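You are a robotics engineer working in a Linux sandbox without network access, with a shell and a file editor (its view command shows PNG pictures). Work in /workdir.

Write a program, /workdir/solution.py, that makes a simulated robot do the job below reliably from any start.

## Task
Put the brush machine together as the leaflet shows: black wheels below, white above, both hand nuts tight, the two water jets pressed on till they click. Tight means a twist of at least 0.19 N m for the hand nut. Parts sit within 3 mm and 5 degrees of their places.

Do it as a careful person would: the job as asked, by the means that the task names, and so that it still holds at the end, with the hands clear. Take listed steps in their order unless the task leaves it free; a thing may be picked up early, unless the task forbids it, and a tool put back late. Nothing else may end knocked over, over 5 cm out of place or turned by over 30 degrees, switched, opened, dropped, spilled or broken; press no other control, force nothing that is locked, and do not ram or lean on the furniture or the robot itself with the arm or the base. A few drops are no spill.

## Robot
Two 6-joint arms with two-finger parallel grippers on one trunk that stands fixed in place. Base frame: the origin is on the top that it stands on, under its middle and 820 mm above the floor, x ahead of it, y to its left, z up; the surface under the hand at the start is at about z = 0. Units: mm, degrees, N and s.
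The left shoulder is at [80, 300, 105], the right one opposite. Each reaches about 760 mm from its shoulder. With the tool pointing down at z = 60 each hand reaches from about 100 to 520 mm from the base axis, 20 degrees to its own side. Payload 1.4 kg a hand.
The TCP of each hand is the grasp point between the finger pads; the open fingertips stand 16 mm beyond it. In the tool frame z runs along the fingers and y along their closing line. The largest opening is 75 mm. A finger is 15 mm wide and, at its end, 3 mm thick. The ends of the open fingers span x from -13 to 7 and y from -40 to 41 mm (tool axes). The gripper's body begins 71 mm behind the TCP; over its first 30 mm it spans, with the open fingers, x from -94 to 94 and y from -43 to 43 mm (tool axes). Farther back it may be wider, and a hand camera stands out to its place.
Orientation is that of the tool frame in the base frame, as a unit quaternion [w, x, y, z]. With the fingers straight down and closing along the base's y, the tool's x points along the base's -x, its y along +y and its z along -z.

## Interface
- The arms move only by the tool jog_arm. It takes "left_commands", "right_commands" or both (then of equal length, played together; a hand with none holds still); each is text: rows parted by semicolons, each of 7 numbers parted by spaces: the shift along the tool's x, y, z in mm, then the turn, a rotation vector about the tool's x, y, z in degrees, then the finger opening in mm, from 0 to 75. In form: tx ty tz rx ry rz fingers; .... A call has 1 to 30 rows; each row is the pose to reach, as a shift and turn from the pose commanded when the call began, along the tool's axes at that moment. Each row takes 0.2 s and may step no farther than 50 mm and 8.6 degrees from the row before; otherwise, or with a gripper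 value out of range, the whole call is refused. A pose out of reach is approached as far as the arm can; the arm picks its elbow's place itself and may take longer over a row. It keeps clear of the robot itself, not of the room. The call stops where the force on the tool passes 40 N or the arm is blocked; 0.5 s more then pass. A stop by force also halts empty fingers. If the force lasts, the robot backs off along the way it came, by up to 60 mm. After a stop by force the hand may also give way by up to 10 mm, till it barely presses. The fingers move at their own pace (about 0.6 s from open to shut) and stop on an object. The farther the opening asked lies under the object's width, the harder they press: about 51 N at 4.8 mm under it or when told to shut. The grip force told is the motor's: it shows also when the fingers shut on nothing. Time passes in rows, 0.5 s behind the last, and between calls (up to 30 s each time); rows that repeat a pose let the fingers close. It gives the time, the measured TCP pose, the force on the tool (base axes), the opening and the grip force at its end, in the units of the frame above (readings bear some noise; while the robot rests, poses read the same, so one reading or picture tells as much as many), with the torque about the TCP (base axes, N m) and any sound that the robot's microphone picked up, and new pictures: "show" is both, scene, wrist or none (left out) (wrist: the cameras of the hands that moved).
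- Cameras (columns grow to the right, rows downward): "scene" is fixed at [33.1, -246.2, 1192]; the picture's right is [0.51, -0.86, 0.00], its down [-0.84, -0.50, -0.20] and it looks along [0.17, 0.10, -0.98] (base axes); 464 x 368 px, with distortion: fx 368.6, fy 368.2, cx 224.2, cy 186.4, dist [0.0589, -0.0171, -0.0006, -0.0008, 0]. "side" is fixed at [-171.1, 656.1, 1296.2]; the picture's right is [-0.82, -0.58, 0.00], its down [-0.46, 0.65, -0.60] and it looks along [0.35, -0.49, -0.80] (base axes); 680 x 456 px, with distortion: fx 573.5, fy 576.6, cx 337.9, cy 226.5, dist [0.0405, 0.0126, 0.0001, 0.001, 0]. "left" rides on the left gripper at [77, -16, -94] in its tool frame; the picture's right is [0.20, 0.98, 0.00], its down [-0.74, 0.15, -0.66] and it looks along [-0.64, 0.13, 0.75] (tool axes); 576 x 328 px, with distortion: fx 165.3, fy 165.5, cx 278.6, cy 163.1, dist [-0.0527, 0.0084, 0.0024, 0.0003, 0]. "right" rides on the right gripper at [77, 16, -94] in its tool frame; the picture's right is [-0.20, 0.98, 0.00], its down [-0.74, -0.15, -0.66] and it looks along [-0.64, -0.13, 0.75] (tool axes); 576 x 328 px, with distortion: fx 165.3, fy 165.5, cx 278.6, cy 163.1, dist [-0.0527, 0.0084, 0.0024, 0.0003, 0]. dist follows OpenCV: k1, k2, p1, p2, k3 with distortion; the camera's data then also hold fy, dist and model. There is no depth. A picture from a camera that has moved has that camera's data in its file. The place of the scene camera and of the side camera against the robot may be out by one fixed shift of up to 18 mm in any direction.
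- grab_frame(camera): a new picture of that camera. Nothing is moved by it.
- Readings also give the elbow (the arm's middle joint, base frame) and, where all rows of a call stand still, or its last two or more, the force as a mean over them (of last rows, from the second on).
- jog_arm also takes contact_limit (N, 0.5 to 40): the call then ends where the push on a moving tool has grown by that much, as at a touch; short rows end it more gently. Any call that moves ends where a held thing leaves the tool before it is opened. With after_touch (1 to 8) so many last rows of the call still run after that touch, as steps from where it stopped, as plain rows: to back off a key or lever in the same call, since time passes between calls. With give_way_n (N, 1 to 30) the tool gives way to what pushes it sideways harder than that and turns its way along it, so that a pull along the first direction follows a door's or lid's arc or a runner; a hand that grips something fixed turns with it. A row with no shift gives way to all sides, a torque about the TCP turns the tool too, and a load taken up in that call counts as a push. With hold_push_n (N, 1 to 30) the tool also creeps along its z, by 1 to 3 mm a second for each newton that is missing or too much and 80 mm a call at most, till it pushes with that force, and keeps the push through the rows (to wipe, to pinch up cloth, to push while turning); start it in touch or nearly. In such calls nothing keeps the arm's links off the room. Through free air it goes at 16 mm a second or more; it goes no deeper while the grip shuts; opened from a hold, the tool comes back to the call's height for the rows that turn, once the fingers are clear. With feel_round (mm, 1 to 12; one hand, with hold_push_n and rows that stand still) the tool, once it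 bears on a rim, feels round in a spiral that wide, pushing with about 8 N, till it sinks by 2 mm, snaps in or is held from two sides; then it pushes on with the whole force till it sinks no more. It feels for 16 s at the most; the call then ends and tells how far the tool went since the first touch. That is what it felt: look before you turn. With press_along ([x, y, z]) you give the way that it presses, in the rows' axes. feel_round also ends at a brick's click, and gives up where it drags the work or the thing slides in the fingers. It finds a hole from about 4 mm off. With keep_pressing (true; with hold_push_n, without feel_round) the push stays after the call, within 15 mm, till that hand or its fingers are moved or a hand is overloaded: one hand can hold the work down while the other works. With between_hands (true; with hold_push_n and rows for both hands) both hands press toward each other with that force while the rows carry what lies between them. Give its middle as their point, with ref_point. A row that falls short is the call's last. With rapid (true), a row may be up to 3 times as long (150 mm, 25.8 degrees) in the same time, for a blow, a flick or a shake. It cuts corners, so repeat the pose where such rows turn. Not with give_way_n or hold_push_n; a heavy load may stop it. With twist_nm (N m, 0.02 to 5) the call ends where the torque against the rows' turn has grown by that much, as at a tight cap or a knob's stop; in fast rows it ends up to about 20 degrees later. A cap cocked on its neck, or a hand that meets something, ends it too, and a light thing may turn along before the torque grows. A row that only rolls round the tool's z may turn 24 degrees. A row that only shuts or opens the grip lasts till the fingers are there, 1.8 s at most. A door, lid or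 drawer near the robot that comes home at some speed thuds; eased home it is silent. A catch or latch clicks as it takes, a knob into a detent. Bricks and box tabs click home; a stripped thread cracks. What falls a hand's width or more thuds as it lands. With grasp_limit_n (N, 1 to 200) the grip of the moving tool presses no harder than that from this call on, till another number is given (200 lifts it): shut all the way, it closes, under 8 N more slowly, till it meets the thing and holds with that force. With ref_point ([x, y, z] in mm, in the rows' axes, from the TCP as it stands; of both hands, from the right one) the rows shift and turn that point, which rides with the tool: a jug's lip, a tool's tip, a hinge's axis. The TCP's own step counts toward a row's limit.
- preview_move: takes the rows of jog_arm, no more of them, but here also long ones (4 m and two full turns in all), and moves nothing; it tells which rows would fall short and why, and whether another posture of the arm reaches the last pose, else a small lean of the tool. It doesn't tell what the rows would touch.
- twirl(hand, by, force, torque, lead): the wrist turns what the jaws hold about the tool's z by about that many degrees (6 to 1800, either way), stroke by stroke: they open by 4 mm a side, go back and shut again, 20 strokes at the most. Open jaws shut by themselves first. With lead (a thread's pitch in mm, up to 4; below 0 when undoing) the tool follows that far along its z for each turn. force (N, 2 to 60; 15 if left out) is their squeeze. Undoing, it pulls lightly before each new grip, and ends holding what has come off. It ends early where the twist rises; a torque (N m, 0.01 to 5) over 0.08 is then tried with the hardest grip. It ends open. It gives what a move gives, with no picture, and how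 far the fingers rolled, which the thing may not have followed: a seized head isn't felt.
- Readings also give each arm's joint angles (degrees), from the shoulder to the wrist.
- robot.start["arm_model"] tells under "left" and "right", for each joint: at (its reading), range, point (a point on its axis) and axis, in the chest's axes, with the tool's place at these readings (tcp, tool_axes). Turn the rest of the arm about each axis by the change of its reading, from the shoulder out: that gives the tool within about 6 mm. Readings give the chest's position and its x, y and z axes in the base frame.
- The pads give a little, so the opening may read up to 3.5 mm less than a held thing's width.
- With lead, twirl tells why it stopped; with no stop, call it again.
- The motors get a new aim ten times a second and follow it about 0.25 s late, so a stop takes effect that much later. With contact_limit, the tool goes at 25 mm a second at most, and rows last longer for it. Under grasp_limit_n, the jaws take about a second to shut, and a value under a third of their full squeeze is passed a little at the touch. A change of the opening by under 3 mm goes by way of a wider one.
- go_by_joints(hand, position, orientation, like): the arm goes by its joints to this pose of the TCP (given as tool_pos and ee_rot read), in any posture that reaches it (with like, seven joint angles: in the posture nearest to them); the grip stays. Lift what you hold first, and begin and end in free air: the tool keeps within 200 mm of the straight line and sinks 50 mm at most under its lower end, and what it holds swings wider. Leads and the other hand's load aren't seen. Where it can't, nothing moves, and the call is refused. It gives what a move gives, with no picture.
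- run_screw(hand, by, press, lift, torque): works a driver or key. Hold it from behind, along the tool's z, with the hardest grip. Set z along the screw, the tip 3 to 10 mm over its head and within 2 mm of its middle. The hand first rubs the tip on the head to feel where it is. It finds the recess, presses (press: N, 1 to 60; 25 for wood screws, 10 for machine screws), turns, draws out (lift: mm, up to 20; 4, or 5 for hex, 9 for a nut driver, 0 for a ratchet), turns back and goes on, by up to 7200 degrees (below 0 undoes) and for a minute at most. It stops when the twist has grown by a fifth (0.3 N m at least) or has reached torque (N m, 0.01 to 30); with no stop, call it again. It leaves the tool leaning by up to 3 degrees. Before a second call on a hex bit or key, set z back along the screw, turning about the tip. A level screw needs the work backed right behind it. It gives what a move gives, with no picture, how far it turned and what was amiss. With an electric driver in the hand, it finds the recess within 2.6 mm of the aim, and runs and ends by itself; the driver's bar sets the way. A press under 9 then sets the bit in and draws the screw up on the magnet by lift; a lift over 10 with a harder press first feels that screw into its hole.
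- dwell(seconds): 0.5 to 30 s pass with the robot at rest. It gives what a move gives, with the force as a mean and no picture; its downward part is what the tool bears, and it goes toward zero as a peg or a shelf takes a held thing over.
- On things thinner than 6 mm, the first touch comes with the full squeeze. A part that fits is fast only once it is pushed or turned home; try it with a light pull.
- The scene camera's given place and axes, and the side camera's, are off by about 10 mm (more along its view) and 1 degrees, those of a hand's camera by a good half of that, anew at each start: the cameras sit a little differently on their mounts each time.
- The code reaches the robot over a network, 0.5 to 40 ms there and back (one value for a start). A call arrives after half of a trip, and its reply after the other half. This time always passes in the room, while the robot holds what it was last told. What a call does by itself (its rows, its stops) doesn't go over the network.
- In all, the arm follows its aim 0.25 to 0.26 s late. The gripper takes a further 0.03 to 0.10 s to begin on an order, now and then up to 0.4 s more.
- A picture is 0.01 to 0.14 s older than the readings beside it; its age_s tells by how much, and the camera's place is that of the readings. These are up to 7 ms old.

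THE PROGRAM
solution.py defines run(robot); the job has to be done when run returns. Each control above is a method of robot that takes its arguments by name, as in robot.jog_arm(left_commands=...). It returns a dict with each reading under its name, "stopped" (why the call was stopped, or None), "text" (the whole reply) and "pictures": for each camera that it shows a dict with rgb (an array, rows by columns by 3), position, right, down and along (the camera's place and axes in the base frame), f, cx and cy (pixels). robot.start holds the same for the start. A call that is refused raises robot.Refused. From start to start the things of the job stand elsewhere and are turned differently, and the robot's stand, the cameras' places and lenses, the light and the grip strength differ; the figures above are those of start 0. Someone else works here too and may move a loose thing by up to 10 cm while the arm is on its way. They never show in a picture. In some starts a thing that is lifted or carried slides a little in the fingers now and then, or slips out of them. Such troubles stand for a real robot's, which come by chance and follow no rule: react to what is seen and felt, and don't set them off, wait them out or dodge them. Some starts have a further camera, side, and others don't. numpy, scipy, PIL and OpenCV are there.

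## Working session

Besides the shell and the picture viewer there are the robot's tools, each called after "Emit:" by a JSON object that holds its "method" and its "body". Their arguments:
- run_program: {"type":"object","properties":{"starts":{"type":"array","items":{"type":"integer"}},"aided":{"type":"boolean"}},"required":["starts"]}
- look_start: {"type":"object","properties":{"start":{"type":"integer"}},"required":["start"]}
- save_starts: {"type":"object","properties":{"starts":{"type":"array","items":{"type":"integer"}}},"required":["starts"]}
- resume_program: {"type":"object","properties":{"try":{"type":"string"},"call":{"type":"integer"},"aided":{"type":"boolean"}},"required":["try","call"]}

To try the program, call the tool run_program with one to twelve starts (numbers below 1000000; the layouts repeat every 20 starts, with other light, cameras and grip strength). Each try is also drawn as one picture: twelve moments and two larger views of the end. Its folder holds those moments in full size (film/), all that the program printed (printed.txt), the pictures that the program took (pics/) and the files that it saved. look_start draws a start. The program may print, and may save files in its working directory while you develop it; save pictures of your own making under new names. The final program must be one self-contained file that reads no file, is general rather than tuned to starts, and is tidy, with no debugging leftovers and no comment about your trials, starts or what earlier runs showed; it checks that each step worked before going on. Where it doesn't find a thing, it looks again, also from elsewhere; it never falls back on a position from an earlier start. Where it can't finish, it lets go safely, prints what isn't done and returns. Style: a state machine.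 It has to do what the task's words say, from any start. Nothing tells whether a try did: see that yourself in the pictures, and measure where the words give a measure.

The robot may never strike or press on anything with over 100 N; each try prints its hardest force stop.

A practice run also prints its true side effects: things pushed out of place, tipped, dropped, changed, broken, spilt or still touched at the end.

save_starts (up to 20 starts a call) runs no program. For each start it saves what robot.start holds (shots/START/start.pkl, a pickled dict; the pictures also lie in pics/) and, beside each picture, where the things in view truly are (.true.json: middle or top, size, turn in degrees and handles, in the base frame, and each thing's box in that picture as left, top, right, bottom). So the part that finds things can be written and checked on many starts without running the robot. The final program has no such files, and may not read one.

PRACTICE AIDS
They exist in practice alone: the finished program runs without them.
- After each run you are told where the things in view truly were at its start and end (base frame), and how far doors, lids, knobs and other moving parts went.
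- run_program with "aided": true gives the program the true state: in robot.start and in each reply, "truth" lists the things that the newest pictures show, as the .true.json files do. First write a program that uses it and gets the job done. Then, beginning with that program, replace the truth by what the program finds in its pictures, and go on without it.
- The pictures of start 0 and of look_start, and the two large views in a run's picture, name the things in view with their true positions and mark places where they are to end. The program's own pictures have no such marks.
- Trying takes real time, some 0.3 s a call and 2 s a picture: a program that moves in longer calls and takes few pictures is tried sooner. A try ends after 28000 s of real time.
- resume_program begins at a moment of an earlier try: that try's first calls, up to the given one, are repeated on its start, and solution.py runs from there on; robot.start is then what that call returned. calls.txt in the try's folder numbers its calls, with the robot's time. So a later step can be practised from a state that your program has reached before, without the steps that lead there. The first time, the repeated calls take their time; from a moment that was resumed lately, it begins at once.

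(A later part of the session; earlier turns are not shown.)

```bash
cd /workdir && cat src/b_vision.py
```

```text
# ---------------------------------------------------------------------------
# Seeing: shapes made of convex bodies, fitted to the edges in a picture
# ---------------------------------------------------------------------------

# What falls off across a body's outline, as weights on red, green and blue.
CONTRAST = {
    "teal": (-1.0, 0.5, 0.5),
    "red": (0.9, -0.9, 0.0),
    "yellow": (0.5, 0.3, -0.8),
    "orange": (0.7, 0.0, -0.7),
    "blue": (-0.8, 0.0, 0.8),
    "dark": (-0.33, -0.34, -0.33),
    "light": (0.33, 0.34, 0.33),
    "any": (0.0, 0.0, 0.0),
}


class Body:
    """The hull of some points, grown by a rounding radius. With no contrast it shows no outline."""

    def __init__(self, points, contrast=None, weight=1.0, rounding=0.0, solid=True):
        self.points = np.array(points, float)
        self.contrast, self.weight, self.rounding, self.solid = contrast, weight, rounding, solid
        self.centre = self.points.mean(0)
        self.radius = np.linalg.norm(self.points - self.centre, axis=1).max() + rounding

    @cached_property
    def planes(self):
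        return np.unique(ConvexHull(self.points).equations.round(5), axis=0)

    def distance(self, points):
        """How far each point lies outside the body, at the least."""
        return (points @ self.planes[:, :3].T + self.planes[:, 3]).max(1) - self.rounding

    def filling(self, spacing):
        """The body's corners and a lattice of points inside it."""
        bounds = zip(self.points.min(0) - self.rounding, self.points.max(0) + self.rounding)
        lattice = grid(*(np.linspace(low, high, int((high - low) / spacing) + 2) for low, high in bounds))
        return np.vstack([self.points, lattice[self.distance(lattice) < 0.5]])

    def hides(self, eye, points, margin):
        """Which points lie behind the body, or within the margin of its shadow."""
        hidden = np.zeros(len(points), bool)
        if not self.solid:
            return hidden
        rays, offset = points - eye, self.centre - eye
        along = np.clip(rays @ offset / (rays ** 2).sum(1), 0, 1)
        near = np.linalg.norm(rays * along[:, None] - offset, axis=1) < self.radius + margin
        if not near.any():
            return hidden
        rate = rays[near] @ self.planes[:, :3].T + 1e-9
        depth = self.planes[:, :3] @ eye + self.planes[:, 3] - self.rounding
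        for grow in (-0.4 - self.rounding / 2, margin):
            cross = (grow - depth) / rate
            enter = np.where(rate < 0, cross, 0).max(1)
            leave = np.where(rate > 0, cross, np.inf).min(1)
            hidden[near] |= (enter < leave) & ((enter if grow < 0 else leave) < 1)
        return hidden


class View:
    """A picture and its lens. Points are given in the camera's own axes."""

    def __init__(self, picture):
        self.rgb = np.asarray(picture["rgb"], np.float32)
        self.size = np.array(self.rgb.shape[1::-1])
        self.focal = np.array([picture["f"], picture.get("fy", picture["f"])], float)
        self.centre = np.array([picture["cx"], picture["cy"]], float)
        self.dist = np.array(picture.get("dist", np.zeros(5)), float)
        self.widest = 2 * ((self.size / 2 / self.focal) ** 2).sum()
        self.stated = from_axes(picture["position"], [picture[axis] for axis in ("right", "down", "along")])
        self.slopes = {}

    def pixels(self, points):
        flat = np.clip(points[..., :2] / np.maximum(points[..., 2:], 1e-3), -4, 4)
        x, y = flat[..., 0], flat[..., 1]
        k1, k2, p1, p2, k3 = self.dist
        square = x * x + y * y
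        capped = np.minimum(square, self.widest)
        scale = 1 + capped * (k1 + capped * (k2 + capped * k3))
        bent = np.stack([x * scale + 2 * p1 * x * y + p2 * (square + 2 * x * x),
                         y * scale + 2 * p2 * x * y + p1 * (square + 2 * y * y)], -1)
        return bent * self.focal + self.centre

    def holds(self, pixels, border=3):
        return ((pixels >= border) & (pixels <= self.size - 1 - border)).all(-1)

    @staticmethod
    def read(image, pixels, how=cv2.INTER_LINEAR):
        where = pixels.astype(np.float32)
        return cv2.remap(image, where[..., 0], where[..., 1], how, borderMode=cv2.BORDER_REPLICATE)

    @cached_property
    def hues(self):
        """Each pixel's red over green, green over blue, and brightness, against the picture's white."""
        smooth = cv2.GaussianBlur(self.rgb, (0, 0), 1)
        grey = smooth.mean(2)
        colour = (smooth + 1) / smooth[grey >= np.percentile(grey, 88)].mean(0)
        return np.dstack([-np.diff(colour, axis=2) / colour.sum(2, keepdims=True), colour.mean(2)])

    def tint(self, colour):
        """How like the colour (its hues and their tolerances) each pixel is, from 0 to 1."""
        hues, tolerances = colour
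        return np.exp(-0.5 * (((self.hues - hues) / tolerances) ** 4).sum(2)).astype(np.float32)

    def uncovered(self, scene):
        """A mask of the pixels that none of the scene's (shape, pose) pairs covers."""
        mask = np.ones(self.rgb.shape[:2], np.uint8)
        for shape, placed in scene:
            for body in shape:
                corners = self.pixels(apply(placed, body.points)).astype(np.int32)
                cv2.fillConvexPoly(mask, cv2.convexHull(corners), 0)
        return cv2.erode(mask, np.ones((5, 5), np.uint8))

    def edge_strength(self, pixels, normals, contrast, blur):
        """How sharply the given contrast falls off along the normals, against the local brightness."""
        if blur not in self.slopes:
            smooth = cv2.GaussianBlur(self.rgb, (0, 0), blur)
            light = cv2.GaussianBlur(self.rgb.mean(2), (0, 0), 6)[..., None] + 50
            gain = np.float32(np.hypot(blur, 1.0) * 2.5 / 8) / light
            self.slopes[blur] = [cv2.Sobel(smooth, -1, *axis) * gain for axis in ((1, 0), (0, 1))]
        how = cv2.INTER_CUBIC if blur <= 1 else cv2.INTER_LINEAR
        right, down = (self.read(slope, pixels, how) for slope in self.slopes[blur])
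        across = right * normals[..., :1] + down * normals[..., 1:]
        along = down * normals[..., :1] - right * normals[..., 1:]
        signed = -(across * contrast).sum(-1) - 0.5 * np.abs((along * contrast).sum(-1))
        unsigned = (np.linalg.norm(across, axis=-1) - 0.5 * np.linalg.norm(along, axis=-1)) / 2
        return np.maximum(np.where(contrast.any(-1), signed, unsigned), 0)


Outline = namedtuple("Outline", "points outward contrast weight body")


def joined(outlines):
    return Outline(*(np.concatenate(column) for column in zip(*outlines)))


def body_outline(view, body, placed, spacing):
    """Evenly spaced points on the body's silhouette, and the way out from each, in its own axes."""
    seen = apply(placed, body.points)
    front = np.flatnonzero(seen[:, 2] > 15)
    if len(front) < 3:
        return np.zeros((0, 3)), np.zeros((0, 3))
    flat = seen[front, :2] / seen[front, 2:]
    rim = cv2.convexHull(flat.astype(np.float32), returnPoints=False)[:, 0]
    start, end = front[rim], front[np.roll(rim, -1)]
    lengths = np.linalg.norm(view.pixels(seen[end]) - view.pixels(seen[start]), axis=1) + 1e-6
    count = max(int(lengths.sum() / spacing), 10)
    place = np.interp((np.arange(count) + 0.5) * lengths.sum() / count,
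                      np.r_[0, np.cumsum(lengths)], np.arange(len(rim) + 1))
    start, end, part = start[place.astype(int)], end[place.astype(int)], place % 1
    part = part * seen[start, 2] / (part * seen[start, 2] + (1 - part) * seen[end, 2])
    side = body.points[end] - body.points[start]
    points = body.points[start] + part[:, None] * side
    outward = np.cross(side, points - inverse(placed)[:3, 3])
    outward /= np.linalg.norm(outward, axis=1, keepdims=True) + 1e-9
    outward *= np.sign(((points - body.centre) * outward).sum(1, keepdims=True))
    return points + body.rounding * outward, outward


def hidden_by(scene, points, margin=1.5):
    """Which points (camera axes) are hidden by any of the scene's (shape, pose) pairs."""
    hidden = np.zeros(len(points), bool)
    for shape, placed in scene:
        back = inverse(placed)
        local = apply(back, points)
        for body in shape:
            hidden |= body.hides(back[:3, 3], local, margin)
    return hidden


def outline(view, shape, placed, scene=(), spacing=3.0, whole=False):
    """The visible edges of a shape; with whole, also those that fall outside the picture."""
    eye, found = inverse(placed)[:3, 3], []
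    for number, body in enumerate(shape):
        if body.contrast:
            points, outward = body_outline(view, body, placed, spacing)
            free = np.ones(len(points), bool)
            for other in shape:
                if other is not body and other.contrast == body.contrast != "any" and body.solid:
                    free &= ~other.hides(eye, eye + 3 * (points + outward - eye), 0)
            ones = np.ones(free.sum())
            found.append((points[free], outward[free], np.outer(ones, CONTRAST[body.contrast]),
                          ones * body.weight, np.full(len(ones), number)))
    edges = joined(found)
    seen = apply(placed, edges.points)
    keep = (seen[:, 2] > 15) & (whole | view.holds(view.pixels(seen)))
    if keep.any():
        keep[keep] = ~hidden_by([(shape, placed), *scene], seen[keep])
    return Outline(*(column[keep] for column in edges))


def outlines(view, pairs, scene, spacing=3.0):
    """The outline of each (shape, pose) pair, as far as the others and the scene leave it in sight."""
    return [outline(view, *pair, [*pairs[:n], *pairs[n + 1:], *scene], spacing) for n, pair in enumerate(pairs)]


def edge_pixels(view, edges, placed):
    """Pixels and outward normals of the edges, for one pose or a stack of poses."""
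    axes, origin = np.swapaxes(placed[..., :3, :3], -1, -2), placed[..., None, :3, 3]
    seen = edges.points @ axes + origin
    pixels = view.pixels(seen)
    along = view.pixels(seen + 0.1 * np.cross(edges.outward @ axes, seen / np.maximum(seen[..., 2:], 1))) - pixels
    normals = np.stack([-along[..., 1], along[..., 0]], -1)
    return pixels, normals / (np.linalg.norm(normals, axis=-1, keepdims=True) + 1e-9)


def edge_slopes(view, edges, placed, normals):
    """How many pixels each edge point moves along its normal for a small step of its shape."""
    seen = apply(placed, edges.points)
    moved = view.pixels(seen + 0.01 * np.eye(3)[:, None]) - view.pixels(seen)
    slope = (moved * normals).sum(-1).T / 0.01
    return np.hstack([slope, np.radians(np.cross(seen - placed[:3, 3], slope))])


def likeness(strength):
    return strength / (strength + 0.08)


def agreement(edges, weight, hits):
    """The share of hits among the edges that fix the shape along its x, or along its y, whichever is less."""
    overall = ((hits * weight).sum(-1) / (weight.sum(-1) + 1e-9))[..., None]
    facing = edges.outward[:, :2] ** 2
    return (((hits * weight) @ facing + 2 * overall) / (weight @ facing + 2)).min(-1)


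def score_poses(view, edges, poses, blur, mask=None):
    """For each pose, how well the edges lie on the picture's own, from 0 to 1."""
    scores = []
    for chunk in np.array_split(poses, 1 + len(poses) // 200):
        pixels, normals = edge_pixels(view, edges, chunk)
        weight = edges.weight * view.holds(pixels)
        if mask is not None:
            weight = weight * view.read(mask, pixels, cv2.INTER_NEAREST)
        match = likeness(view.edge_strength(pixels, normals, edges.contrast, blur))
        total = agreement(edges, weight, match) * weight.sum(1) + (match * weight).sum(1)
        scores.append(total / (2 * weight.sum(1) + 0.3 * edges.weight.sum()))
    return np.concatenate(scores)


def best_step(view, edges, placed, covariance):
    """The step within the covariance that lays the edges best, searched along the ways that show most."""
    slopes = edge_slopes(view, edges, placed, edge_pixels(view, edges, placed)[1])
    root = np.linalg.cholesky(covariance)
    _, shows, ways = np.linalg.svd(slopes @ root / np.sqrt(len(slopes)), full_matrices=False)
    pitch = max(1.5, np.prod(np.maximum(6 * shows[:3], 1.5)) ** (1 / 3) / 17)
    amounts = grid(*(span(3 * pixels, pitch) / pixels for pixels in shows[:3]))
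    steps = amounts @ ways[:3] @ root.T
    scores = score_poses(view, edges, np.array([nudged(placed, step) for step in steps]), 2.5 if pitch > 2 else 1.5)
    return steps[(scores * (1 - 0.02 * (amounts ** 2).sum(1))).argmax()]


def match_edges(view, edges, placed, reach):
    """For each edge point: its normal, the way to the best edge near it, and that edge's likeness."""
    pixels, normals = edge_pixels(view, edges, placed)
    steps = np.arange(-np.ceil(4 * reach) - 2, np.ceil(4 * reach) + 3) / 2
    strength = view.edge_strength(pixels[:, None] + steps[:, None] * normals[:, None], normals[:, None],
                                  edges.contrast[:, None], 0.6 if reach < 2.5 else 1.0)
    before, middle, after = strength[:, :-2], strength[:, 1:-1], strength[:, 2:]
    peaks = likeness(middle) * ((middle >= before) & (middle > after))
    best = np.arange(len(pixels)), (peaks * np.exp(-0.5 * (steps[1:-1] / reach) ** 2)).argmax(1)
    bend = np.minimum(before[best] - 2 * middle[best] + after[best], -1e-9)
    way = steps[1:-1][best[1]] + 0.25 * np.clip((before[best] - after[best]) / bend, -1, 1)
    return normals, way, peaks[best]


Fit = namedtuple("Fit", "steps covariance support counts")


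def fit(view, pairs, covariance, scene=(), reaches=(4, 3, 2, 1.5, 1, 1)):
    """Find a step for each (shape, pose) pair, within their joint covariance, that suits the picture.

    Each outline may also seem a fraction of a pixel too fat or thin. Its support tells which share
    of it has an edge under it in the end, its count how much of it is in sight.
    """
    number, size = len(pairs), len(covariance)
    prior = block_diag(np.linalg.inv(covariance), np.eye(number) / 0.3 ** 2)
    values, information = np.zeros(size + number), prior
    support, counts = np.zeros(number), np.zeros(number)
    for turn, reach in enumerate(reaches):
        moved = [(shape, nudged(placed, values[6 * n:6 * n + 6])) for n, (shape, placed) in enumerate(pairs)]
        if turn % 2 == 0:
            in_sight = outlines(view, moved, scene)
        rows = []
        for n, edges in enumerate(in_sight):
            counts[n] = edges.weight.sum()
            if counts[n]:
                normals, way, match = match_edges(view, edges, moved[n][1], reach)
                slope = np.zeros((len(way), len(values)))
                slope[:, 6 * n:6 * n + 6] = edge_slopes(view, edges, moved[n][1], normals)
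                slope[:, size + n] = 1
                miss = way - values[size + n]
                support[n] = agreement(edges, edges.weight, np.minimum(match / 0.4, 1) * (np.abs(miss) < 1.2))
                rows.append((slope, miss, edges.weight * match))
        if not rows:
            break
        slope, miss, weight = (np.concatenate(column) for column in zip(*rows))
        step = np.zeros(len(values))
        for _ in range(5):
            trust = weight / (1 + ((miss - slope @ step) / (0.7 * reach)) ** 2) ** 2 / (1.5 * reach)
            information = prior + slope.T @ (slope * trust[:, None])
            step = np.linalg.solve(information, slope.T @ (trust * miss) - prior @ values)
        values = values + step
    return Fit(values[:size], np.linalg.inv(information)[:size, :size], support, counts)


def candidates(view, camera, kind, spots, mask):
    """Upright poses on the given spots at which the picture shows the kind's colour and outline, best first."""
    back, tint = inverse(camera), view.tint(kind.colour)
    yaw_step = np.clip(600 / kind.reach, 4, 20)
    yaws = span(kind.symmetry / 2, yaw_step) if kind.symmetry else [0]
    tinted = []
    for yaw in yaws:
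        probes = apply(upright(yaw=yaw), np.vstack([kind.probes, kind.surroundings]))
        pixels = view.pixels(apply(back, spots[:, None] + probes))
        shown = view.holds(pixels) * view.read(mask, pixels, cv2.INTER_NEAREST)
        inside, outside = np.split(view.read(tint, pixels) * shown, [len(kind.probes)], 1)
        inside = inside.sum(1) / np.maximum(shown[:, :len(kind.probes)].sum(1), 0.7 * len(kind.probes))
        tinted.append(np.c_[spots, np.full(len(spots), yaw), inside, inside - 0.5 * outside.mean(1)][inside > 0.4])
    tinted = np.vstack(tinted)
    tinted = tinted[np.argsort(-tinted[:, 5])[:3000]]
    tiles, tile_of = np.unique(np.c_[tinted[:, :2] // 70, tinted[:, 3] // 25], axis=0, return_inverse=True)
    scores = np.zeros(len(tinted))
    for tile in range(len(tiles)):
        members = np.flatnonzero(tile_of.ravel() == tile)
        poses = np.array([back @ upright(row[:3], row[3]) for row in tinted[members]])
        edges = outline(view, kind.shape, poses[0], spacing=2 + kind.reach / 25, whole=True)
        if len(edges.points):
            scores[members] = score_poses(view, edges, poses, 1.5, mask) * np.sqrt(tinted[members, 4])
    while len(scores) and scores.max() > 0.12:
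        best = tinted[scores.argmax()]
        yield upright(best[:3], best[3])
        scores[np.linalg.norm(tinted[:, :2] - best[:2], axis=1) < 15] = 0
```

```bash
cd /workdir && cat src/d_belief.py src/e_arm.py
```

```text
# ---------------------------------------------------------------------------
# Belief: one Kalman filter over the arms' errors and the places of cameras and things
# ---------------------------------------------------------------------------


class Belief:
    def __init__(self):
        self.covariance = np.zeros((0, 0))
        self.members = []

    def enrol(self, member, sigmas):
        self.members.append(member)
        self.covariance = block_diag(self.covariance, spread(*sigmas))
        return slice(len(self.covariance) - len(sigmas), len(self.covariance))

    def blank(self):
        return np.zeros((6, len(self.covariance)))

    def carry(self, slot, rows, noise):
        """The slot's errors become these sums of the present errors, plus noise of this covariance."""
        change = np.eye(len(self.covariance))
        change[slot] = rows
        self.covariance = change @ self.covariance @ change.T
        self.covariance[slot, slot] += noise

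    def expected(self, rows, noise):
        return rows @ self.covariance @ rows.T + noise

    def learn(self, rows, expected, found, left=None):
        """Take in that rows @ errors, expected within one covariance, was found with the other one left."""
        gain = np.linalg.solve(expected, rows @ self.covariance).T
        step = gain @ found
        for member in self.members:
            member.correct(step[member.slot])
        if left is not None:
            self.covariance -= gain @ (expected - left) @ gain.T
            self.covariance = (self.covariance + self.covariance.T) / 2


class Thing:
    """Something with a pose in its parent's axes: those of an arm's tool, the machine or, with none, the room."""

    def __init__(self, belief, kind, pose, sigmas, parent=None):
        self.belief, self.kind, self.pose, self.parent = belief, kind, pose, parent
        self.slot = belief.enrol(self, sigmas)

    def correct(self, step):
        self.pose = nudged(self.pose, step)

    def place(self):
        return self.parent.place() @ self.pose if self.parent else self.pose

    def rows(self):
        """How the errors of the belief step this thing, in the room's axes."""
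        rows = self.belief.blank()
        rows[:, self.slot] = np.eye(6)
        if self.parent:
            frame = self.parent.place()
            rows = step_axes(frame) @ rows + lever(frame[:3, :3] @ self.pose[:3, 3]) @ self.parent.rows()
        return rows

    def seen_from(self, other):
        """Its pose and rows in the other's axes."""
        mine, frame = self.place(), other.place()
        rows = self.rows() - lever(mine[:3, 3] - frame[:3, 3]) @ other.rows()
        return inverse(frame) @ mine, step_axes(frame).T @ rows

    def hand_to(self, parent):
        self.pose, rows = self.seen_from(parent) if parent else (self.place(), self.rows())
        self.parent = parent
        self.belief.carry(self.slot, rows, 0)

    def loosen(self, sigmas, axes=np.eye(4)):
        """It may have moved by about so much along and about the given axes, which are in the parent's."""
        self.belief.covariance[self.slot, self.slot] += step_axes(axes) @ spread(*sigmas) @ step_axes(axes).T

    def restart(self, pose, sigmas, parent=None):
        self.pose, self.parent = pose, parent
        self.belief.carry(self.slot, 0, spread(*sigmas))


# ---------------------------------------------------------------------------
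# An arm: where it truly is, and how to move it in spite of its soft, sticky joints
# ---------------------------------------------------------------------------

FRICTION = np.array([0.45, 0.68, 0.9, 1.0, 0.68, 0.67])   # degrees that a moving joint trails its aim
STIFFNESS = np.array([80, 80, 80, 10, 10, 10])            # N m per radian
SWAY = np.repeat([1.5, -1.35, 1.2, -1.05, 0.9, -0.75, 0.6], 2)
ROW_MM, ROW_DEGREES, CALL_ROWS = 45.0, 7.5, 30
FULL_OPENING = 75.0

# An arm's errors, as (mean, sigma): joint offsets, sag, the tool's seat, the stand, link lengths, gear play,
# and a drift for what these leave over, which fades as the arm moves on.
ARM_ERRORS = np.array(
    [(0, 0.4)] * 3 + [(0, 1.5)] * 2 + [(0, 4.0)]
    + [(0.06, 0.06)] * 2 + [(0.35, 0.6)] * 2
    + [(3.8, 2.8), (0, 2.8), (-1.5, 2.8)] + [(0, 0.3)] * 3
    + [(0, 4.0)] * 3 + [(0, 0.8), (-1.1, 0.8), (0, 0.8)]
    + [(0, 0.5)] * 3
    + [(0.14, 0.08)] + [(0, 0.08)] * 3 + [(0.08, 0.08)] * 2
    + [(0, 0.7)] * 3 + [(0, 0.15)] * 3)


class Trouble(Exception):
    """A step did not go as it should."""


class Chain:
    """The six turning joints of an arm, as the robot describes them."""

    def __init__(self, start, side):
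        model = start["arm_model"][side]
        chest = from_axes(start["chest position"], start["chest axes"])
        self.turning = [n for n, (low, high) in enumerate(model["range"]) if high > low]
        self.rest, self.limits, points, axes = (np.array(model[key], float)[self.turning]
                                                for key in ("at", "range", "point", "axis"))
        self.points = apply(chest, points)
        self.axes = axes @ chest[:3, :3].T / np.linalg.norm(axes, axis=1, keepdims=True)
        self.tool = chest @ from_axes(model["tcp"], model["tool_axes"])

    def frames(self, angles):
        """The tool's pose, and a point and the direction of each joint's axis."""
        turned, points, axes = np.eye(4), np.zeros((6, 3)), np.zeros((6, 3))
        for n, (point, axis, angle) in enumerate(zip(self.points, self.axes, angles - self.rest)):
            points[n], axes[n] = apply(turned, point), turned[:3, :3] @ axis
            joint = pose(turn=axis * angle)
            joint[:3, 3] = point - joint[:3, :3] @ point
            turned = turned @ joint
        return turned @ self.tool, points, axes

    def forward(self, angles):
        return self.frames(angles)[0]

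    def jacobian(self, angles):
        tool, points, axes = self.frames(angles)
        return np.vstack([np.radians(np.cross(axes, tool[:3, 3] - points)).T, axes.T])

    def solve(self, goal, angles, model=None):
        """The angles, from these on, at which the model of the arm has the tool at the goal; or None."""
        weights = np.array([1, 1, 1, 3.5, 3.5, 3.5])
        for _ in range(25):
            miss = gap(goal, (model or self.forward)(angles)) * weights
            if norm(miss) < 0.03:
                return angles
            slope = self.jacobian(angles) * weights[:, None]
            step = np.linalg.solve(slope.T @ slope + 0.005 * np.eye(6), slope.T @ miss)
            angles = angles + step * min(1, 25 / np.abs(step).max())
        return None

    def refined(self, angles, tool):
        """The joints' coarse readings, brought into line with the finer reading of the tool's pose."""
        weights = np.array([1, 1, 1, 1.5, 1.5, 1.5])
        slope = self.jacobian(angles) * weights[:, None]
        return angles + np.linalg.solve(slope.T @ slope + np.eye(6), slope.T @ (gap(tool, self.forward(angles)) * weights))

    def leeway(self, angles):
        """Degrees to the nearest joint limit."""
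        return -90.0 if angles is None else min((angles - self.limits[:, 0]).min(), (self.limits[:, 1] - angles).min())


class Arm:
    def __init__(self, robot, side, belief):
        self.robot, self.side, self.belief = robot, side, belief
        self.chain = Chain(robot.start, side)
        self.stand = self.chain.points[0] * (1, 1, 0)
        self.rest_pose = leaning((330, 1.4 * self.stand[1], 230), 0, 35)
        self.errors = ARM_ERRORS[:, 0].copy()
        self.slot = belief.enrol(self, ARM_ERRORS[:, 1])
        self.droop = np.array([0, 0.12, 0.15, 0, 0, 0])
        self.heard, self.in_step = "", False
        self.opening, self.held, self.angles, self.aim = FULL_OPENING, None, self.chain.rest, self.chain.rest
        self.take_reading(robot.start)
        self.aim, self.commanded = self.angles, self.chain.forward(self.angles)
        self.stated_mount = inverse(self.commanded) @ View(robot.start["pictures"][side]).stated
        self.camera = Thing(belief, None, self.stated_mount, (5, 3, 5, 0.5, 0.5, 0.5), self)

    # Where it is

    def take_reading(self, reply):
        w, x, y, z = reply[f"{self.side}_ee_rot"]
        measured = pose(reply[f"{self.side}_tool_pos"], Rotation.from_quat([x, y, z, w]).as_rotvec(degrees=True))
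        self.take_pose(measured, np.array(reply[f"{self.side}_joint angles"], float)[self.chain.turning])
        self.width = reply[f"{self.side}_grip_width"]
        self.heard += str(reply.get("heard") or "")
        self.reply = reply

    def take_pose(self, measured, rough):
        angles = self.chain.refined(rough, measured)
        kept = np.exp(-(norm(angles - self.angles) + 0.3) / 12)
        drift = slice(self.slot.stop - 6, self.slot.stop)
        rows = self.belief.blank()
        rows[:, drift] = kept * np.eye(6)
        self.belief.carry(drift, rows, (1 - kept ** 2) * spread(*ARM_ERRORS[-6:, 1]))
        self.errors[-6:] *= kept
        self.angles = angles

    def error_slopes(self, angles, trailing):
        """The tool's pose with the joint offsets alone, and how each of the arm's errors steps it."""
        tool, points, axes = self.chain.frames(angles + self.errors[:6])
        joints = np.vstack([np.radians(np.cross(axes, tool[:3, 3] - points)).T, axes.T])
        masses = np.array([0, 1.4, 1.0, 0.45, 0, 0.7])
        centres = np.vstack([points[0], (points[1:3] + points[2:4]) / 2, points[4], points[4], points[5] + 45 * tool[:3, 2]])
        arms = np.triu(np.ones((6, 6)))[..., None] * (centres - points[:, None]) * masses[:, None]
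        load = (np.cross(arms.sum(1), (0, 0, -0.0098)) * axes).sum(1)
        links = np.diff(points[1:5], axis=0)
        lengths = np.vstack([links.T / np.linalg.norm(links, axis=1), np.zeros((3, 3))])
        return tool, np.hstack([joints, (joints * load)[:, 1:5], step_axes(tool), lever(tool[:3, 3] - self.stand),
                                lengths, joints * np.tanh(3 * trailing), np.eye(6)])

    def place(self, angles=None):
        """The tool's true pose as far as it is known: now, or at rest at other angles."""
        trailing = self.angles - self.aim - self.droop if angles is None else 0
        tool, slopes = self.error_slopes(self.angles if angles is None else angles, trailing)
        return nudged(tool, slopes[:, 6:] @ self.errors[6:])

    def rows(self):
        rows = self.belief.blank()
        rows[:, self.slot] = self.error_slopes(self.angles, self.angles - self.aim - self.droop)[1]
        return rows

    def correct(self, step):
        self.errors += step

    def bodies(self, width=None):
        """The hand as (shape, pose) pairs in tool axes."""
        width = self.width if width is None else width
        return [(FINGERS[side], pose((0, side * width / 2, 0))) for side in FINGERS] + [(PALM, pose())]

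    # What it reaches

    def bearing(self, position):
        return np.degrees(np.arctan2(*(position[:2] - self.stand[:2])[::-1]))

    def angles_for(self, goal, near=None):
        if near is None:
            bearing, (base, roll) = self.bearing(goal[:3, 3]), np.sign(self.chain.axes[[0, 5], 2])
            near = np.array([base * bearing, 25, 85, 50, 90, roll * np.clip(wrap(heading(goal) - bearing), -90, 90)])
        return self.chain.solve(goal, near, self.place)

    def way(self, goals):
        """The angles that lead through these nearby poses."""
        path = [self.angles]
        for goal in goals:
            path.append(self.angles_for(goal, path[-1]))
            if self.chain.leeway(path[-1]) < 0:
                raise Trouble(f"the {self.side} arm cannot reach")
        return path[1:]

    # Moving

    def command(self, aims, opening=None, **options):
        """Send these joint aims, row by row. Tells whether all of them were played."""
        self.opening = self.opening if opening is None else opening
        targets, last = [], self.aim
        for aim in aims:
            way = gap(self.chain.forward(aim), self.chain.forward(last))
            count = int(max(norm(way[:3]) / ROW_MM, norm(way[3:]) / ROW_DEGREES) * 1.05) + 1
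            targets += list(np.linspace(last, aim, count + 1)[1:])
            last = aim
        for first in range(0, len(targets), CALL_ROWS):
            batch = targets[first:first + CALL_ROWS]
            steps = [inverse(self.commanded) @ self.chain.forward(aim) for aim in batch]
            rows = "; ".join(" ".join(f"{value:.3f}" for value in (*step[:3, 3], *turn_of(step), self.opening))
                             for step in steps)
            self.take_reading(self.robot.jog_arm(**{f"{self.side}_commands": rows}, **options))
            self.aim = self.angles - self.droop if self.reply["stopped"] else batch[-1]
            self.commanded = self.chain.forward(self.aim)
            if self.reply["stopped"]:
                self.in_step = False
                return False
        return True

    def follow(self, path, opening=None, push=0.0, sway=False, **limits):
        """Move through these angles, leading each joint by its friction, by the load and by a downward push.

        Swaying at the end, ever less and the joints against each other, leaves each at rest on its aim.
        """
        lift = np.degrees(0.001) * ((self.held.kind.weight if self.held else 0) - push)
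        aims, last, lead = [], self.angles, np.zeros(6)
        for angles in path:
            step, last = angles - last, angles
            lead = np.clip(lead + step / 0.15, -1, 1)
            jacobian = self.chain.jacobian(angles)
            rest = angles - self.droop + np.degrees(jacobian[2] * lift / STIFFNESS)
            aims.append(rest + FRICTION * lead)
        aims += aims[-1:] * (1 if np.abs(step).max() < 1.5 else 2)
        if sway:
            signs = min(grid(*[(1, -1)] * 6), key=lambda signs: norm(jacobian[:3] @ (signs * FRICTION)))
            aims += [rest + signs * FRICTION * share for share in (*SWAY, 0)]
        if not self.command(aims, opening, **limits) and not limits:
            raise Trouble(f"the {self.side} arm was stopped: {self.reply['stopped']}")

    def move(self, goal, pace=25.0, **options):
        """Go straight to the goal, at about so many mm a row. Tells the angles aimed at."""
        start = self.place(self.angles)
        step = gap(goal, start)
        count = int(max(norm(step[:3]) / pace, norm(step[3:]) / 5)) + 1
        path = self.way(nudged(start, step * (n + 1) / count) for n in range(count))
        self.follow(path, **options)
        return path[-1]

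    def settle(self, goal, within=1.0, tries=3):
        """Come to rest at the goal, in free air, and learn how far the joints hang off their aims there."""
        for _ in range(tries):
            angles = self.move(goal, pace=8, sway=True)
            miss = self.angles - angles
            self.droop = np.clip(self.droop + miss * np.where(np.abs(miss) > 0.35, 0.8, 0.5), -FRICTION, FRICTION)
            if norm(gap(goal, self.place())[:3]) < within:
                break

    def fingers(self, opening):
        self.command([self.aim] * 2, opening)

    def synchronise(self):
        """Make certain, in free air, what pose the robot counts the next rows from."""
        goal, like = self.chain.forward(self.angles), np.zeros(len(self.reply[f"{self.side}_joint angles"]))
        like[self.chain.turning] = self.angles
        x, y, z, w = Rotation.from_matrix(goal[:3, :3]).as_quat().tolist()
        self.aim, self.commanded, self.in_step = self.angles, goal, True
        self.take_reading(self.robot.go_by_joints(hand=self.side, position=goal[:3, 3].tolist(),
                                                  orientation=[w, x, y, z], like=like.tolist()))
```

```bash
cd /workdir && cat src/f_world.py
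```

```text
# ---------------------------------------------------------------------------
# The bench: what is known to be on it, how to look at it and how to get about on it
# ---------------------------------------------------------------------------

FAR_EDGE = 550.0                                   # nothing is looked for or carried beyond this x
SHELF = (360.0, 600.0)                             # x and z beyond both of which the shelf hangs
POLE_RADIUS = 75.0                                 # the camera pole stands at the origin
SHAPE_DOUBT = spread(0.2, 0.2, 0.2, 0.15, 0.15, 0.15)
SEEN = 0.5                                         # share of an outline that has to be found
CAMERA_BOX = grid(*[both(18)] * 3)
FINGER_POINTS = {side: np.vstack([body.filling(9) for body in FINGERS[side]]) for side in FINGERS}
PALM_POINTS = np.vstack([body.filling(16) for body in PALM])


def resting(kind, sideways, upward=0.3):
    """The sigmas of a thing that stands upright."""
    return sideways, sideways, upward, 0.15, 0.15, np.degrees(sideways / kind.reach) if kind.symmetry else 0.1


class Bench:
    def __init__(self, robot):
        self.robot, self.belief = robot, Belief()
        self.left, self.right = (Arm(robot, side, self.belief) for side in ("left", "right"))
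        self.things, self.machine = [], None

    def of_kind(self, kind):
        return [thing for thing in self.things if thing.kind is kind]

    def add(self, kind, placed, sigmas):
        self.things.append(Thing(self.belief, kind, placed, sigmas))
        return self.things[-1]

    def other(self, arm):
        return self.left if arm is self.right else self.right

    # Looking

    def picture(self, arm):
        view = View(self.robot.grab_frame(camera=arm.side)["pictures"][arm.side])
        arm.take_pose(view.stated @ inverse(arm.stated_mount), arm.angles)
        return view

    def hands_in_view(self, arm):
        """The arm's own fingers and palm, then those of the other, as (shape, pose) pairs in the camera's axes."""
        other = inverse(arm.camera.place()) @ self.other(arm).place()
        pairs = [(shape, inverse(arm.camera.pose) @ placed) for shape, placed in arm.bodies()]
        return pairs + [(shape, other @ placed) for shape, placed in self.other(arm).bodies() if other[2, 3] > 150]

    def setup(self, arm, things):
        """The things as (shape, pose) pairs in the camera's axes, their rows, and their covariance there."""
        poses, rows = zip(*(thing.seen_from(arm.camera) for thing in things))
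        rows = np.vstack(rows)
        pairs = [(thing.kind.shape, placed) for thing, placed in zip(things, poses)]
        return pairs, rows, self.belief.expected(rows, block_diag(*[SHAPE_DOUBT] * len(things)))

    def align(self, arm, view, things, scene):
        """Bring the belief roughly onto the picture, moving the things as one."""
        pairs, rows, expected = self.setup(arm, things)
        back = inverse(pairs[0][1])
        edges = joined([edges._replace(points=apply(back @ placed, edges.points),
                                       outward=edges.outward @ (back @ placed)[:3, :3].T)
                        for edges, (_, placed) in zip(outlines(view, pairs, scene, 5), pairs)])
        if len(edges.points) > 10:
            self.belief.learn(rows[:6], expected[:6, :6], best_step(view, edges, pairs[0][1], expected[:6, :6]))

    def measure(self, arm, view, things, scene):
        """Fit the things to the picture, and learn from those that are found. Gives each one's support."""
        support = {}
        while things:
            pairs, rows, expected = self.setup(arm, things)
            result = fit(view, pairs, expected, scene)
            support.update({thing: share for thing, share, count in zip(things, result.support, result.counts) if count > 8})
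            missed = [n for n, thing in enumerate(things) if support.get(thing, 1) < 0.7 * SEEN]
            if not missed:
                self.belief.learn(rows, expected, result.steps, result.covariance)
                break
            scene = scene + [pairs[n] for n in missed]
            things = [thing for n, thing in enumerate(things) if n not in missed]
        return support

    def in_sight(self, arm, view):
        back = inverse(arm.camera.place())
        near = [(thing, apply(back @ thing.place(), thing.kind.points)) for thing in self.things]
        return [thing for thing, points in near
                if (view.holds(view.pixels(points)) & (points[:, 2] > 20) & (points[:, 2] < 380)).any()]

    def around(self, arm, view, thing):
        """All else that the picture may show, as (shape, pose) pairs."""
        others = [other for other in self.in_sight(arm, view) if other is not thing]
        return self.hands_in_view(arm) + [(other.kind.shape, other.seen_from(arm.camera)[0]) for other in others]

    def retrace(self, arm, view, thing, sigmas, axes):
        """Follow the thing by about so much along the axes (as in Thing.loosen), if the picture shows it moved."""
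        scene = self.around(arm, view, thing)
        pairs, rows, expected = self.setup(arm, [thing])
        (shape, placed), = pairs
        edges = outline(view, shape, placed, scene, 4)
        if len(edges.points) < 10:
            return False
        turned = step_axes(placed @ inverse(thing.pose) @ axes)
        wide = expected + turned @ spread(*sigmas) @ turned.T
        step = best_step(view, edges, placed, wide)
        stayed, moved = fit(view, pairs, expected, scene), fit(view, [(shape, nudged(placed, step))], wide, scene)
        if moved.support[0] < max(stayed.support[0] + 0.12, SEEN):
            return False
        thing.loosen(sigmas, axes)
        self.belief.learn(rows, wide, step + moved.steps)
        return True

    def look(self, arm, lead=None, view=None):
        """Take a picture and learn from it. A leading thing is first searched for within its whole doubt."""
        view = view or self.picture(arm)
        for thing in self.in_sight(arm, view):
            if isinstance(thing.parent, Arm):
                self.retrace(arm, view, thing, (6, 0.1, 6, 0.1, 7, 0.1), np.eye(4))
        if lead:
            self.align(arm, view, [lead], self.around(arm, view, lead))
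        return view, self.measure(arm, view, self.in_sight(arm, view), self.hands_in_view(arm))

    def calibrate_camera(self, arm):
        """Find where the camera sits on the hand, from the fingers at several openings."""
        fingers = [Thing(self.belief, Kind("finger", FINGERS[side], None, None), pose(), [0.1] * 6, arm) for side in FINGERS]
        for opening in (FULL_OPENING, 45, 20, FULL_OPENING):
            arm.fingers(opening)
            view = self.picture(arm)
            for finger, (_, placed) in zip(fingers, arm.bodies()):
                finger.restart(placed, [0.1] * 6, arm)
            self.align(arm, view, fingers, self.hands_in_view(arm)[2:])
            support = self.measure(arm, view, fingers, self.hands_in_view(arm)[2:])
        if min(support.get(finger, 0) for finger in fingers) < SEEN:
            raise Trouble(f"the {arm.side} camera does not show its fingers")

    # Finding

    def free_spots(self, kind, centre, half, levels):
        """Places for the kind around the centre that no known thing takes up."""
        step = np.clip(kind.reach / 10, 2.5, 7)
        spots = grid(centre[0] + span(half, step), centre[1] + span(half, step), levels)
        spots = spots[(spots[:, 0] > 80) & (spots[:, 0] < FAR_EDGE + 10 - kind.points[:, :2].max(0).min())]
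        for thing in self.things:
            local = np.abs(apply(inverse(thing.place()), spots)[:, :2])
            if thing.kind.symmetry == 180:
                outside = (local - thing.kind.points[:, :2].max(0)).max(1)
            else:
                outside = np.linalg.norm(local, axis=1) - thing.kind.reach
            spots = spots[(outside > 0.6 * kind.points[:, :2].max(0).min()) | isinstance(thing.parent, Arm)]
        return spots

    def sighting(self, arm, view, kind, spots):
        """The upright pose, on one of the spots, at which the arm's picture shows a thing of the kind; or None."""
        camera, hands = arm.camera.place(), self.hands_in_view(arm)
        back = inverse(camera)
        scene = hands + [(thing.kind.shape, back @ thing.place()) for thing in self.in_sight(arm, view)]
        depth = apply(back, spots)[:, 2]
        spots = spots[(depth > 30) & (depth < 300) & view.holds(view.pixels(apply(back, spots)), -20)]
        if not len(spots):
            return None
        doubt = step_axes(back) @ spread(*resting(kind, 4, 2)) @ step_axes(back).T + spread(0, 0, 0, 0.5, 0.5, 0.5)
        best, best_support = None, SEEN
        for placed in itertools.islice(candidates(view, camera, kind, spots, view.uncovered(hands)), 4):
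            result = fit(view, [(kind.shape, back @ placed)], doubt, scene, (3, 2, 1, 1))
            whole = outline(view, kind.shape, back @ placed, whole=True).weight.sum()
            support = result.support[0] * min(1, result.counts[0] / whole / 0.65)
            if support > best_support:
                found = camera @ nudged(back @ placed, result.steps)
                best, best_support = upright((*found[:2, 3], placed[2, 3]), yaw_of(found)), support
        return best

    def find(self, arm, view, kind, centre, half, levels=(BOARD,)):
        """Look for one more thing of the kind in the arm's picture, around the centre."""
        placed = self.sighting(arm, view, kind, self.free_spots(kind, centre, half, levels))
        return None if placed is None else self.add(kind, placed, resting(kind, 5, 0.3 if len(levels) == 1 else 8))

    def find_machine(self, view):
        """The machine's rough place from a camera that overlooks the bench."""
        spots = grid(np.arange(150, FAR_EDGE, 6), span(500, 6), (BOARD + DECK_HEIGHT,))
        for placed in candidates(view, view.stated, MACHINE, spots, view.uncovered([])):
            self.machine = self.machine or self.add(MACHINE, placed, [1] * 6)
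            self.machine.restart(placed, (15, 15, 0.3, 0.1, 0.1, 3))
            return True
        return False

    # Getting about

    def bulk(self, arm, width=None, laden=True):
        """Points all over the hand and what it holds, in tool axes."""
        width = arm.width if width is None else width
        points = [FINGER_POINTS[side] + (0, side * width / 2, 0) for side in FINGERS]
        points += [PALM_POINTS, apply(arm.camera.pose, CAMERA_BOX)]
        if arm.held and laden:
            points.append(apply(arm.held.pose, arm.held.kind.points))
        return np.vstack(points)

    def clearance(self, points, ignored=()):
        """The least distance from these points to the things on the bench, up to 30 mm."""
        least = 30.0
        for thing in self.things:
            if thing in ignored or isinstance(thing.parent, Arm):
                continue
            local = apply(inverse(thing.place()), points)
            low, high = thing.kind.points.min(0) - 37, thing.kind.points.max(0) + 37
            local = local[((local > low) & (local < high)).all(1)]
            for body in thing.kind.solids if len(local) else ():
                near = local[np.linalg.norm(local - body.centre, axis=1) < body.radius + least]
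                if len(near):
                    least = min(least, body.distance(near).min())
        return least

    def room(self, bulk, tool):
        """Clearance for travelling: from the things, the boards, the far edge, the shelf and the pole."""
        points = apply(tool, bulk)
        return min(self.clearance(points), points[:, 2].min() - BOARD, FAR_EDGE + 25 - points[:, 0].max(),
                   (SHELF - points[:, ::2]).max(1).min(), np.linalg.norm(points[:, :2], axis=1).min() - POLE_RADIUS)

    @staticmethod
    def raised(arm, angles, height, inward):
        """Angles for the tool above where these have it and drawn in, leaning out as far as its reach asks."""
        tool = arm.place(angles)
        outward = upright(yaw=arm.bearing(tool[:3, 3]))
        for lean, more in sorted(grid(range(0, 41, 8), (0, 30, 60, 100)), key=lambda way: way[0] + way[1] / 2):
            step = step_axes(outward) @ (-inward - more, 0, max(height - tool[2, 3], 0), 0, -lean, 0)
            via = arm.angles_for(nudged(tool, step), angles)
            if arm.chain.leeway(via) > 2:
                return via
        return None

    def travel(self, arm, goal, opening=None):
        """Take the hand through free air to the goal, rising over what is in the way."""
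        if not arm.in_step:
            arm.synchronise()
        end = arm.angles_for(goal)
        if arm.chain.leeway(end) < 0:
            raise Trouble(f"the {arm.side} arm cannot reach")
        bulk = self.bulk(arm, max(arm.width, opening or 0))
        ends = [arm.place(), goal]
        rooms = [self.room(bulk, tool) for tool in ends]
        ways = grid(np.arange(min(tool[2, 3] for tool in ends), 430, 25), (0, 70, 140), (0, 50, 100))
        for height, inward, rise in sorted(ways[ways[:, 2] <= ways[:, 1]], key=lambda way: way @ (1, 2, 1)):
            vias = [self.raised(arm, arm.angles, min(ends[0][2, 3] + rise, height), 0), self.raised(arm, arm.angles, height, inward),
                    self.raised(arm, end, height, inward), self.raised(arm, end, min(goal[2, 3] + rise, height), 0)]
            vias = vias if rise else vias[1:3]
            if any(via is None for via in vias):
                continue
            path = [angles for first, last in itertools.pairwise([arm.angles, *vias, end])
                    for angles in np.linspace(first, last, int(np.abs(last - first).max() / 4) + 2)[1:]]
            if all(self.room(bulk, tool) > min(20, *(room - 3 + norm(tool[:3, 3] - at[:3, 3]) / 6 for room, at in zip(rooms, ends)))
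                   for tool in map(arm.place, path)):
                arm.follow(path, opening)
                return
        raise Trouble(f"no free way for the {arm.side} arm")

    def park(self, arm):
        if norm(gap(arm.rest_pose, arm.place())[:3]) > 25:
            self.travel(arm, arm.rest_pose)

    def view_from(self, arm, position, yaw, pitch, lead=None):
        """Look from there, with the hand leaning as much more as its reach asks."""
        tools = (leaning(position, yaw, more) for more in range(pitch, 80, 5))
        tool = next((tool for tool in tools if arm.chain.leeway(arm.angles_for(tool)) > 2), None)
        if tool is not None:
            self.travel(arm, tool)
        return self.look(arm, lead)
```

```bash
cd /workdir && cat src/g_plan.py
```

```text
# ---------------------------------------------------------------------------
# The leaflet, and the choice of arm and grasp for each of its steps
# ---------------------------------------------------------------------------

# A step: the part's seat on the machine and, counted up from there, the height at which the part
# meets what guides it and the height down to which it goes without force.
Step = namedtuple("Step", "kind seat mouth end")
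Plan = namedtuple("Plan", "part arm grasp direct")
RELAY_COST = 25


def leaflet():
    steps = [Step(PAN, (0, 0, 0), SHAFT_TOP, 0), Step(SOLE, (0, 0, 2), FENCE_TOP - 2, FENCE_TOP - 2 - SOLE.grip_level)]
    steps += [Step(JET, (NIPPLE_X, side * NIPPLE_Y, NIPPLE_FOOT), NIPPLE_TOP - NIPPLE_FOOT, 4) for side in (1, -1)]
    level = COLLAR_TOP
    for kind, height in ((BLACK_WHEEL, 34), (SPACER, 14), (WHITE_WHEEL, 34), (DISC, 9), (NUT, 22)):
        steps += [Step(kind, (0, side * SHAFT_Y, level), SHAFT_TOP - level, 12 * (kind is NUT)) for side in (1, -1)]
        level += height
    return steps + [Step(GUARD, (POST_X, 0, 0), POST_TOP, 0)]


def lifting(kind, height):
    """The step that lifts a part. The guard also leans toward the robot as it rises, or the wrist could not follow."""
    return np.array([0, 0, height, 0, -np.clip(height / 6, 0, 9) * (kind is GUARD), 0])


def hover_height(kind):
    """How far over their grasp the fingertips clear the part."""
    return kind.height - kind.grip_level + 16


class Planner:
    def __init__(self, bench):
        self.bench = bench

    def best_of(self, arm, tools, bulk, lift, ignored=()):
        """The cost and the best of the tool poses that is in reach, there and after the lift, and clear of things."""
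        options = [(abs(wrap(heading(tool) - arm.bearing(tool[:3, 3]))) / 15, tool) for tool in tools]
        best = np.inf, None
        for cost, tool in sorted(options, key=lambda option: option[0]):
            if cost >= min(best[0], 8.5):
                break
            postures = [arm.angles_for(at) for at in (tool, nudged(tool, lift))]
            leeway = min(map(arm.chain.leeway, postures))
            if leeway > 2:
                room = self.bench.clearance(apply(tool, bulk), ignored)
                stretch = max(abs(angles[2] - 100) - 45 for angles in postures)
                cost += max(12 - room, 0) + 0.5 * max(12 - leeway, 0) + 0.6 * max(stretch, 0)
                if room > 1 and cost < best[0]:
                    best = cost, tool
        return best

    def grasp_for(self, arm, part, pitch):
        """The cost and the tool's pose in the part's axes of the best way for this arm to take it."""
        kind, placed = part.kind, part.place()
        if kind is GUARD:
            grasps = [upright(yaw=yaw) @ leaning((-85, 0, kind.grip_level), 0, pitch) @ pose(-TOE) for yaw in (90, -90)]
        else:
            grasps = [upright(yaw=yaw) @ leaning((-3.5, 0, kind.grip_level), 0, pitch) @ pose(-HEEL)
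                      for yaw in np.arange(0, 360, kind.symmetry or 15)]
        hand = self.bench.bulk(arm, kind.width + 16)
        cost, tool = self.best_of(arm, [placed @ grasp for grasp in grasps], hand[hand[:, 2] < -20] if part.parent else hand,
                                  lifting(kind, 45), [part])
        return cost, None if tool is None else inverse(placed) @ tool

    def landing_for(self, arm, kind, grasp, places, rise):
        """The cost and the part's pose of the best way to put it, so grasped, in one of the places."""
        tools = [placed @ upright(yaw=yaw) @ grasp for placed in places for yaw in np.arange(0, 360, kind.symmetry or 10)]
        hand = self.bench.bulk(arm, kind.width + 16, laden=False)
        cost, tool = self.best_of(arm, tools, hand[hand[:, 2] < -20], lifting(kind, rise))
        return cost, None if tool is None else tool @ inverse(grasp)

    def seat_for(self, arm, step, grasp):
        return self.landing_for(arm, step.kind, grasp, [self.bench.machine.place() @ pose(step.seat)], step.mouth + 15)

    def stopover_for(self, arm):
        """A free place for the held part on the bare table beside the machine, where both arms reach."""
        bench, part = self.bench, arm.held
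        spots = [upright((*apply(bench.machine.place(), (x, 222, 0))[:2], TABLE), 90) for x in (-130, -90, -50, 10, 70)]
        spots = [spot for spot in spots if bench.clearance(apply(spot, part.kind.points)) > 15]
        spots.sort(key=lambda spot: -bench.clearance(apply(spot, 1.5 * part.kind.points)))
        for spot in spots:
            placed = self.landing_for(arm, part.kind, inverse(part.pose), [spot], 40)[1]
            if placed is not None:
                return placed
        raise Trouble(f"there is no room to set the {part.kind.name} down")

    def stroke_for(self, arm, step, grasp):
        """The first and the last yaw on the machine of the longest clockwise stroke with a nut so grasped."""
        bench, runs = self.bench, [[]]
        hand = bench.bulk(arm, NUT.width + 20, laden=False)
        for yaw in np.arange(130, -131, -5) - heading(grasp):
            tool = bench.machine.place() @ upright(step.seat, yaw) @ grasp
            if (min(arm.chain.leeway(arm.angles_for(shifted(tool, z=rise))) for rise in (0, step.mouth + 5)) > 3
                    and bench.clearance(apply(tool, hand[hand[:, 2] < -20])) > 6):
                runs[-1].append(yaw)
            else:
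                runs.append([])
        run = max(runs, key=len)
        if len(run) < 7:
            raise Trouble("there is no room to turn the hand nut")
        spare = max(len(run) - 25, 0) // 2
        return run[spare], run[-1 - spare]

    def plan(self, step, parts):
        """Which of the parts to take for the step, with which arm and grasp, and whether that arm also mounts it."""
        left, right = self.bench.left, self.bench.right
        plans = []
        for part, arm, (rank, pitch) in itertools.product(parts, (right, left), enumerate(step.kind.pitches)):
            cost, grasp = self.grasp_for(arm, part, pitch)
            if grasp is not None and (arm is right or step.kind is not NUT):
                cost += rank + 5 * (arm is left) + (0 if part.parent else self.seat_for(arm, step, grasp)[0])
                plans.append((cost, Plan(part, arm, grasp, True)))
        for part in parts if min((cost for cost, _ in plans), default=np.inf) > RELAY_COST else ():
            if not part.parent and norm(part.place()[:2, 3] - apply(self.bench.machine.place(), (-90, 222, 0))[:2]) > 70:
                arm = left if part.place()[1, 3] > 0 else right
                for rank, pitch in enumerate((14, 22, 30)):
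                    cost, grasp = self.grasp_for(arm, part, pitch)
                    plans.append((RELAY_COST + cost + rank, Plan(part, arm, grasp, False)))
        cost, plan = min(plans, key=lambda option: option[0], default=(np.inf, None))
        if cost == np.inf:
            raise Trouble(f"the {step.kind.name} cannot be taken")
        return plan
```

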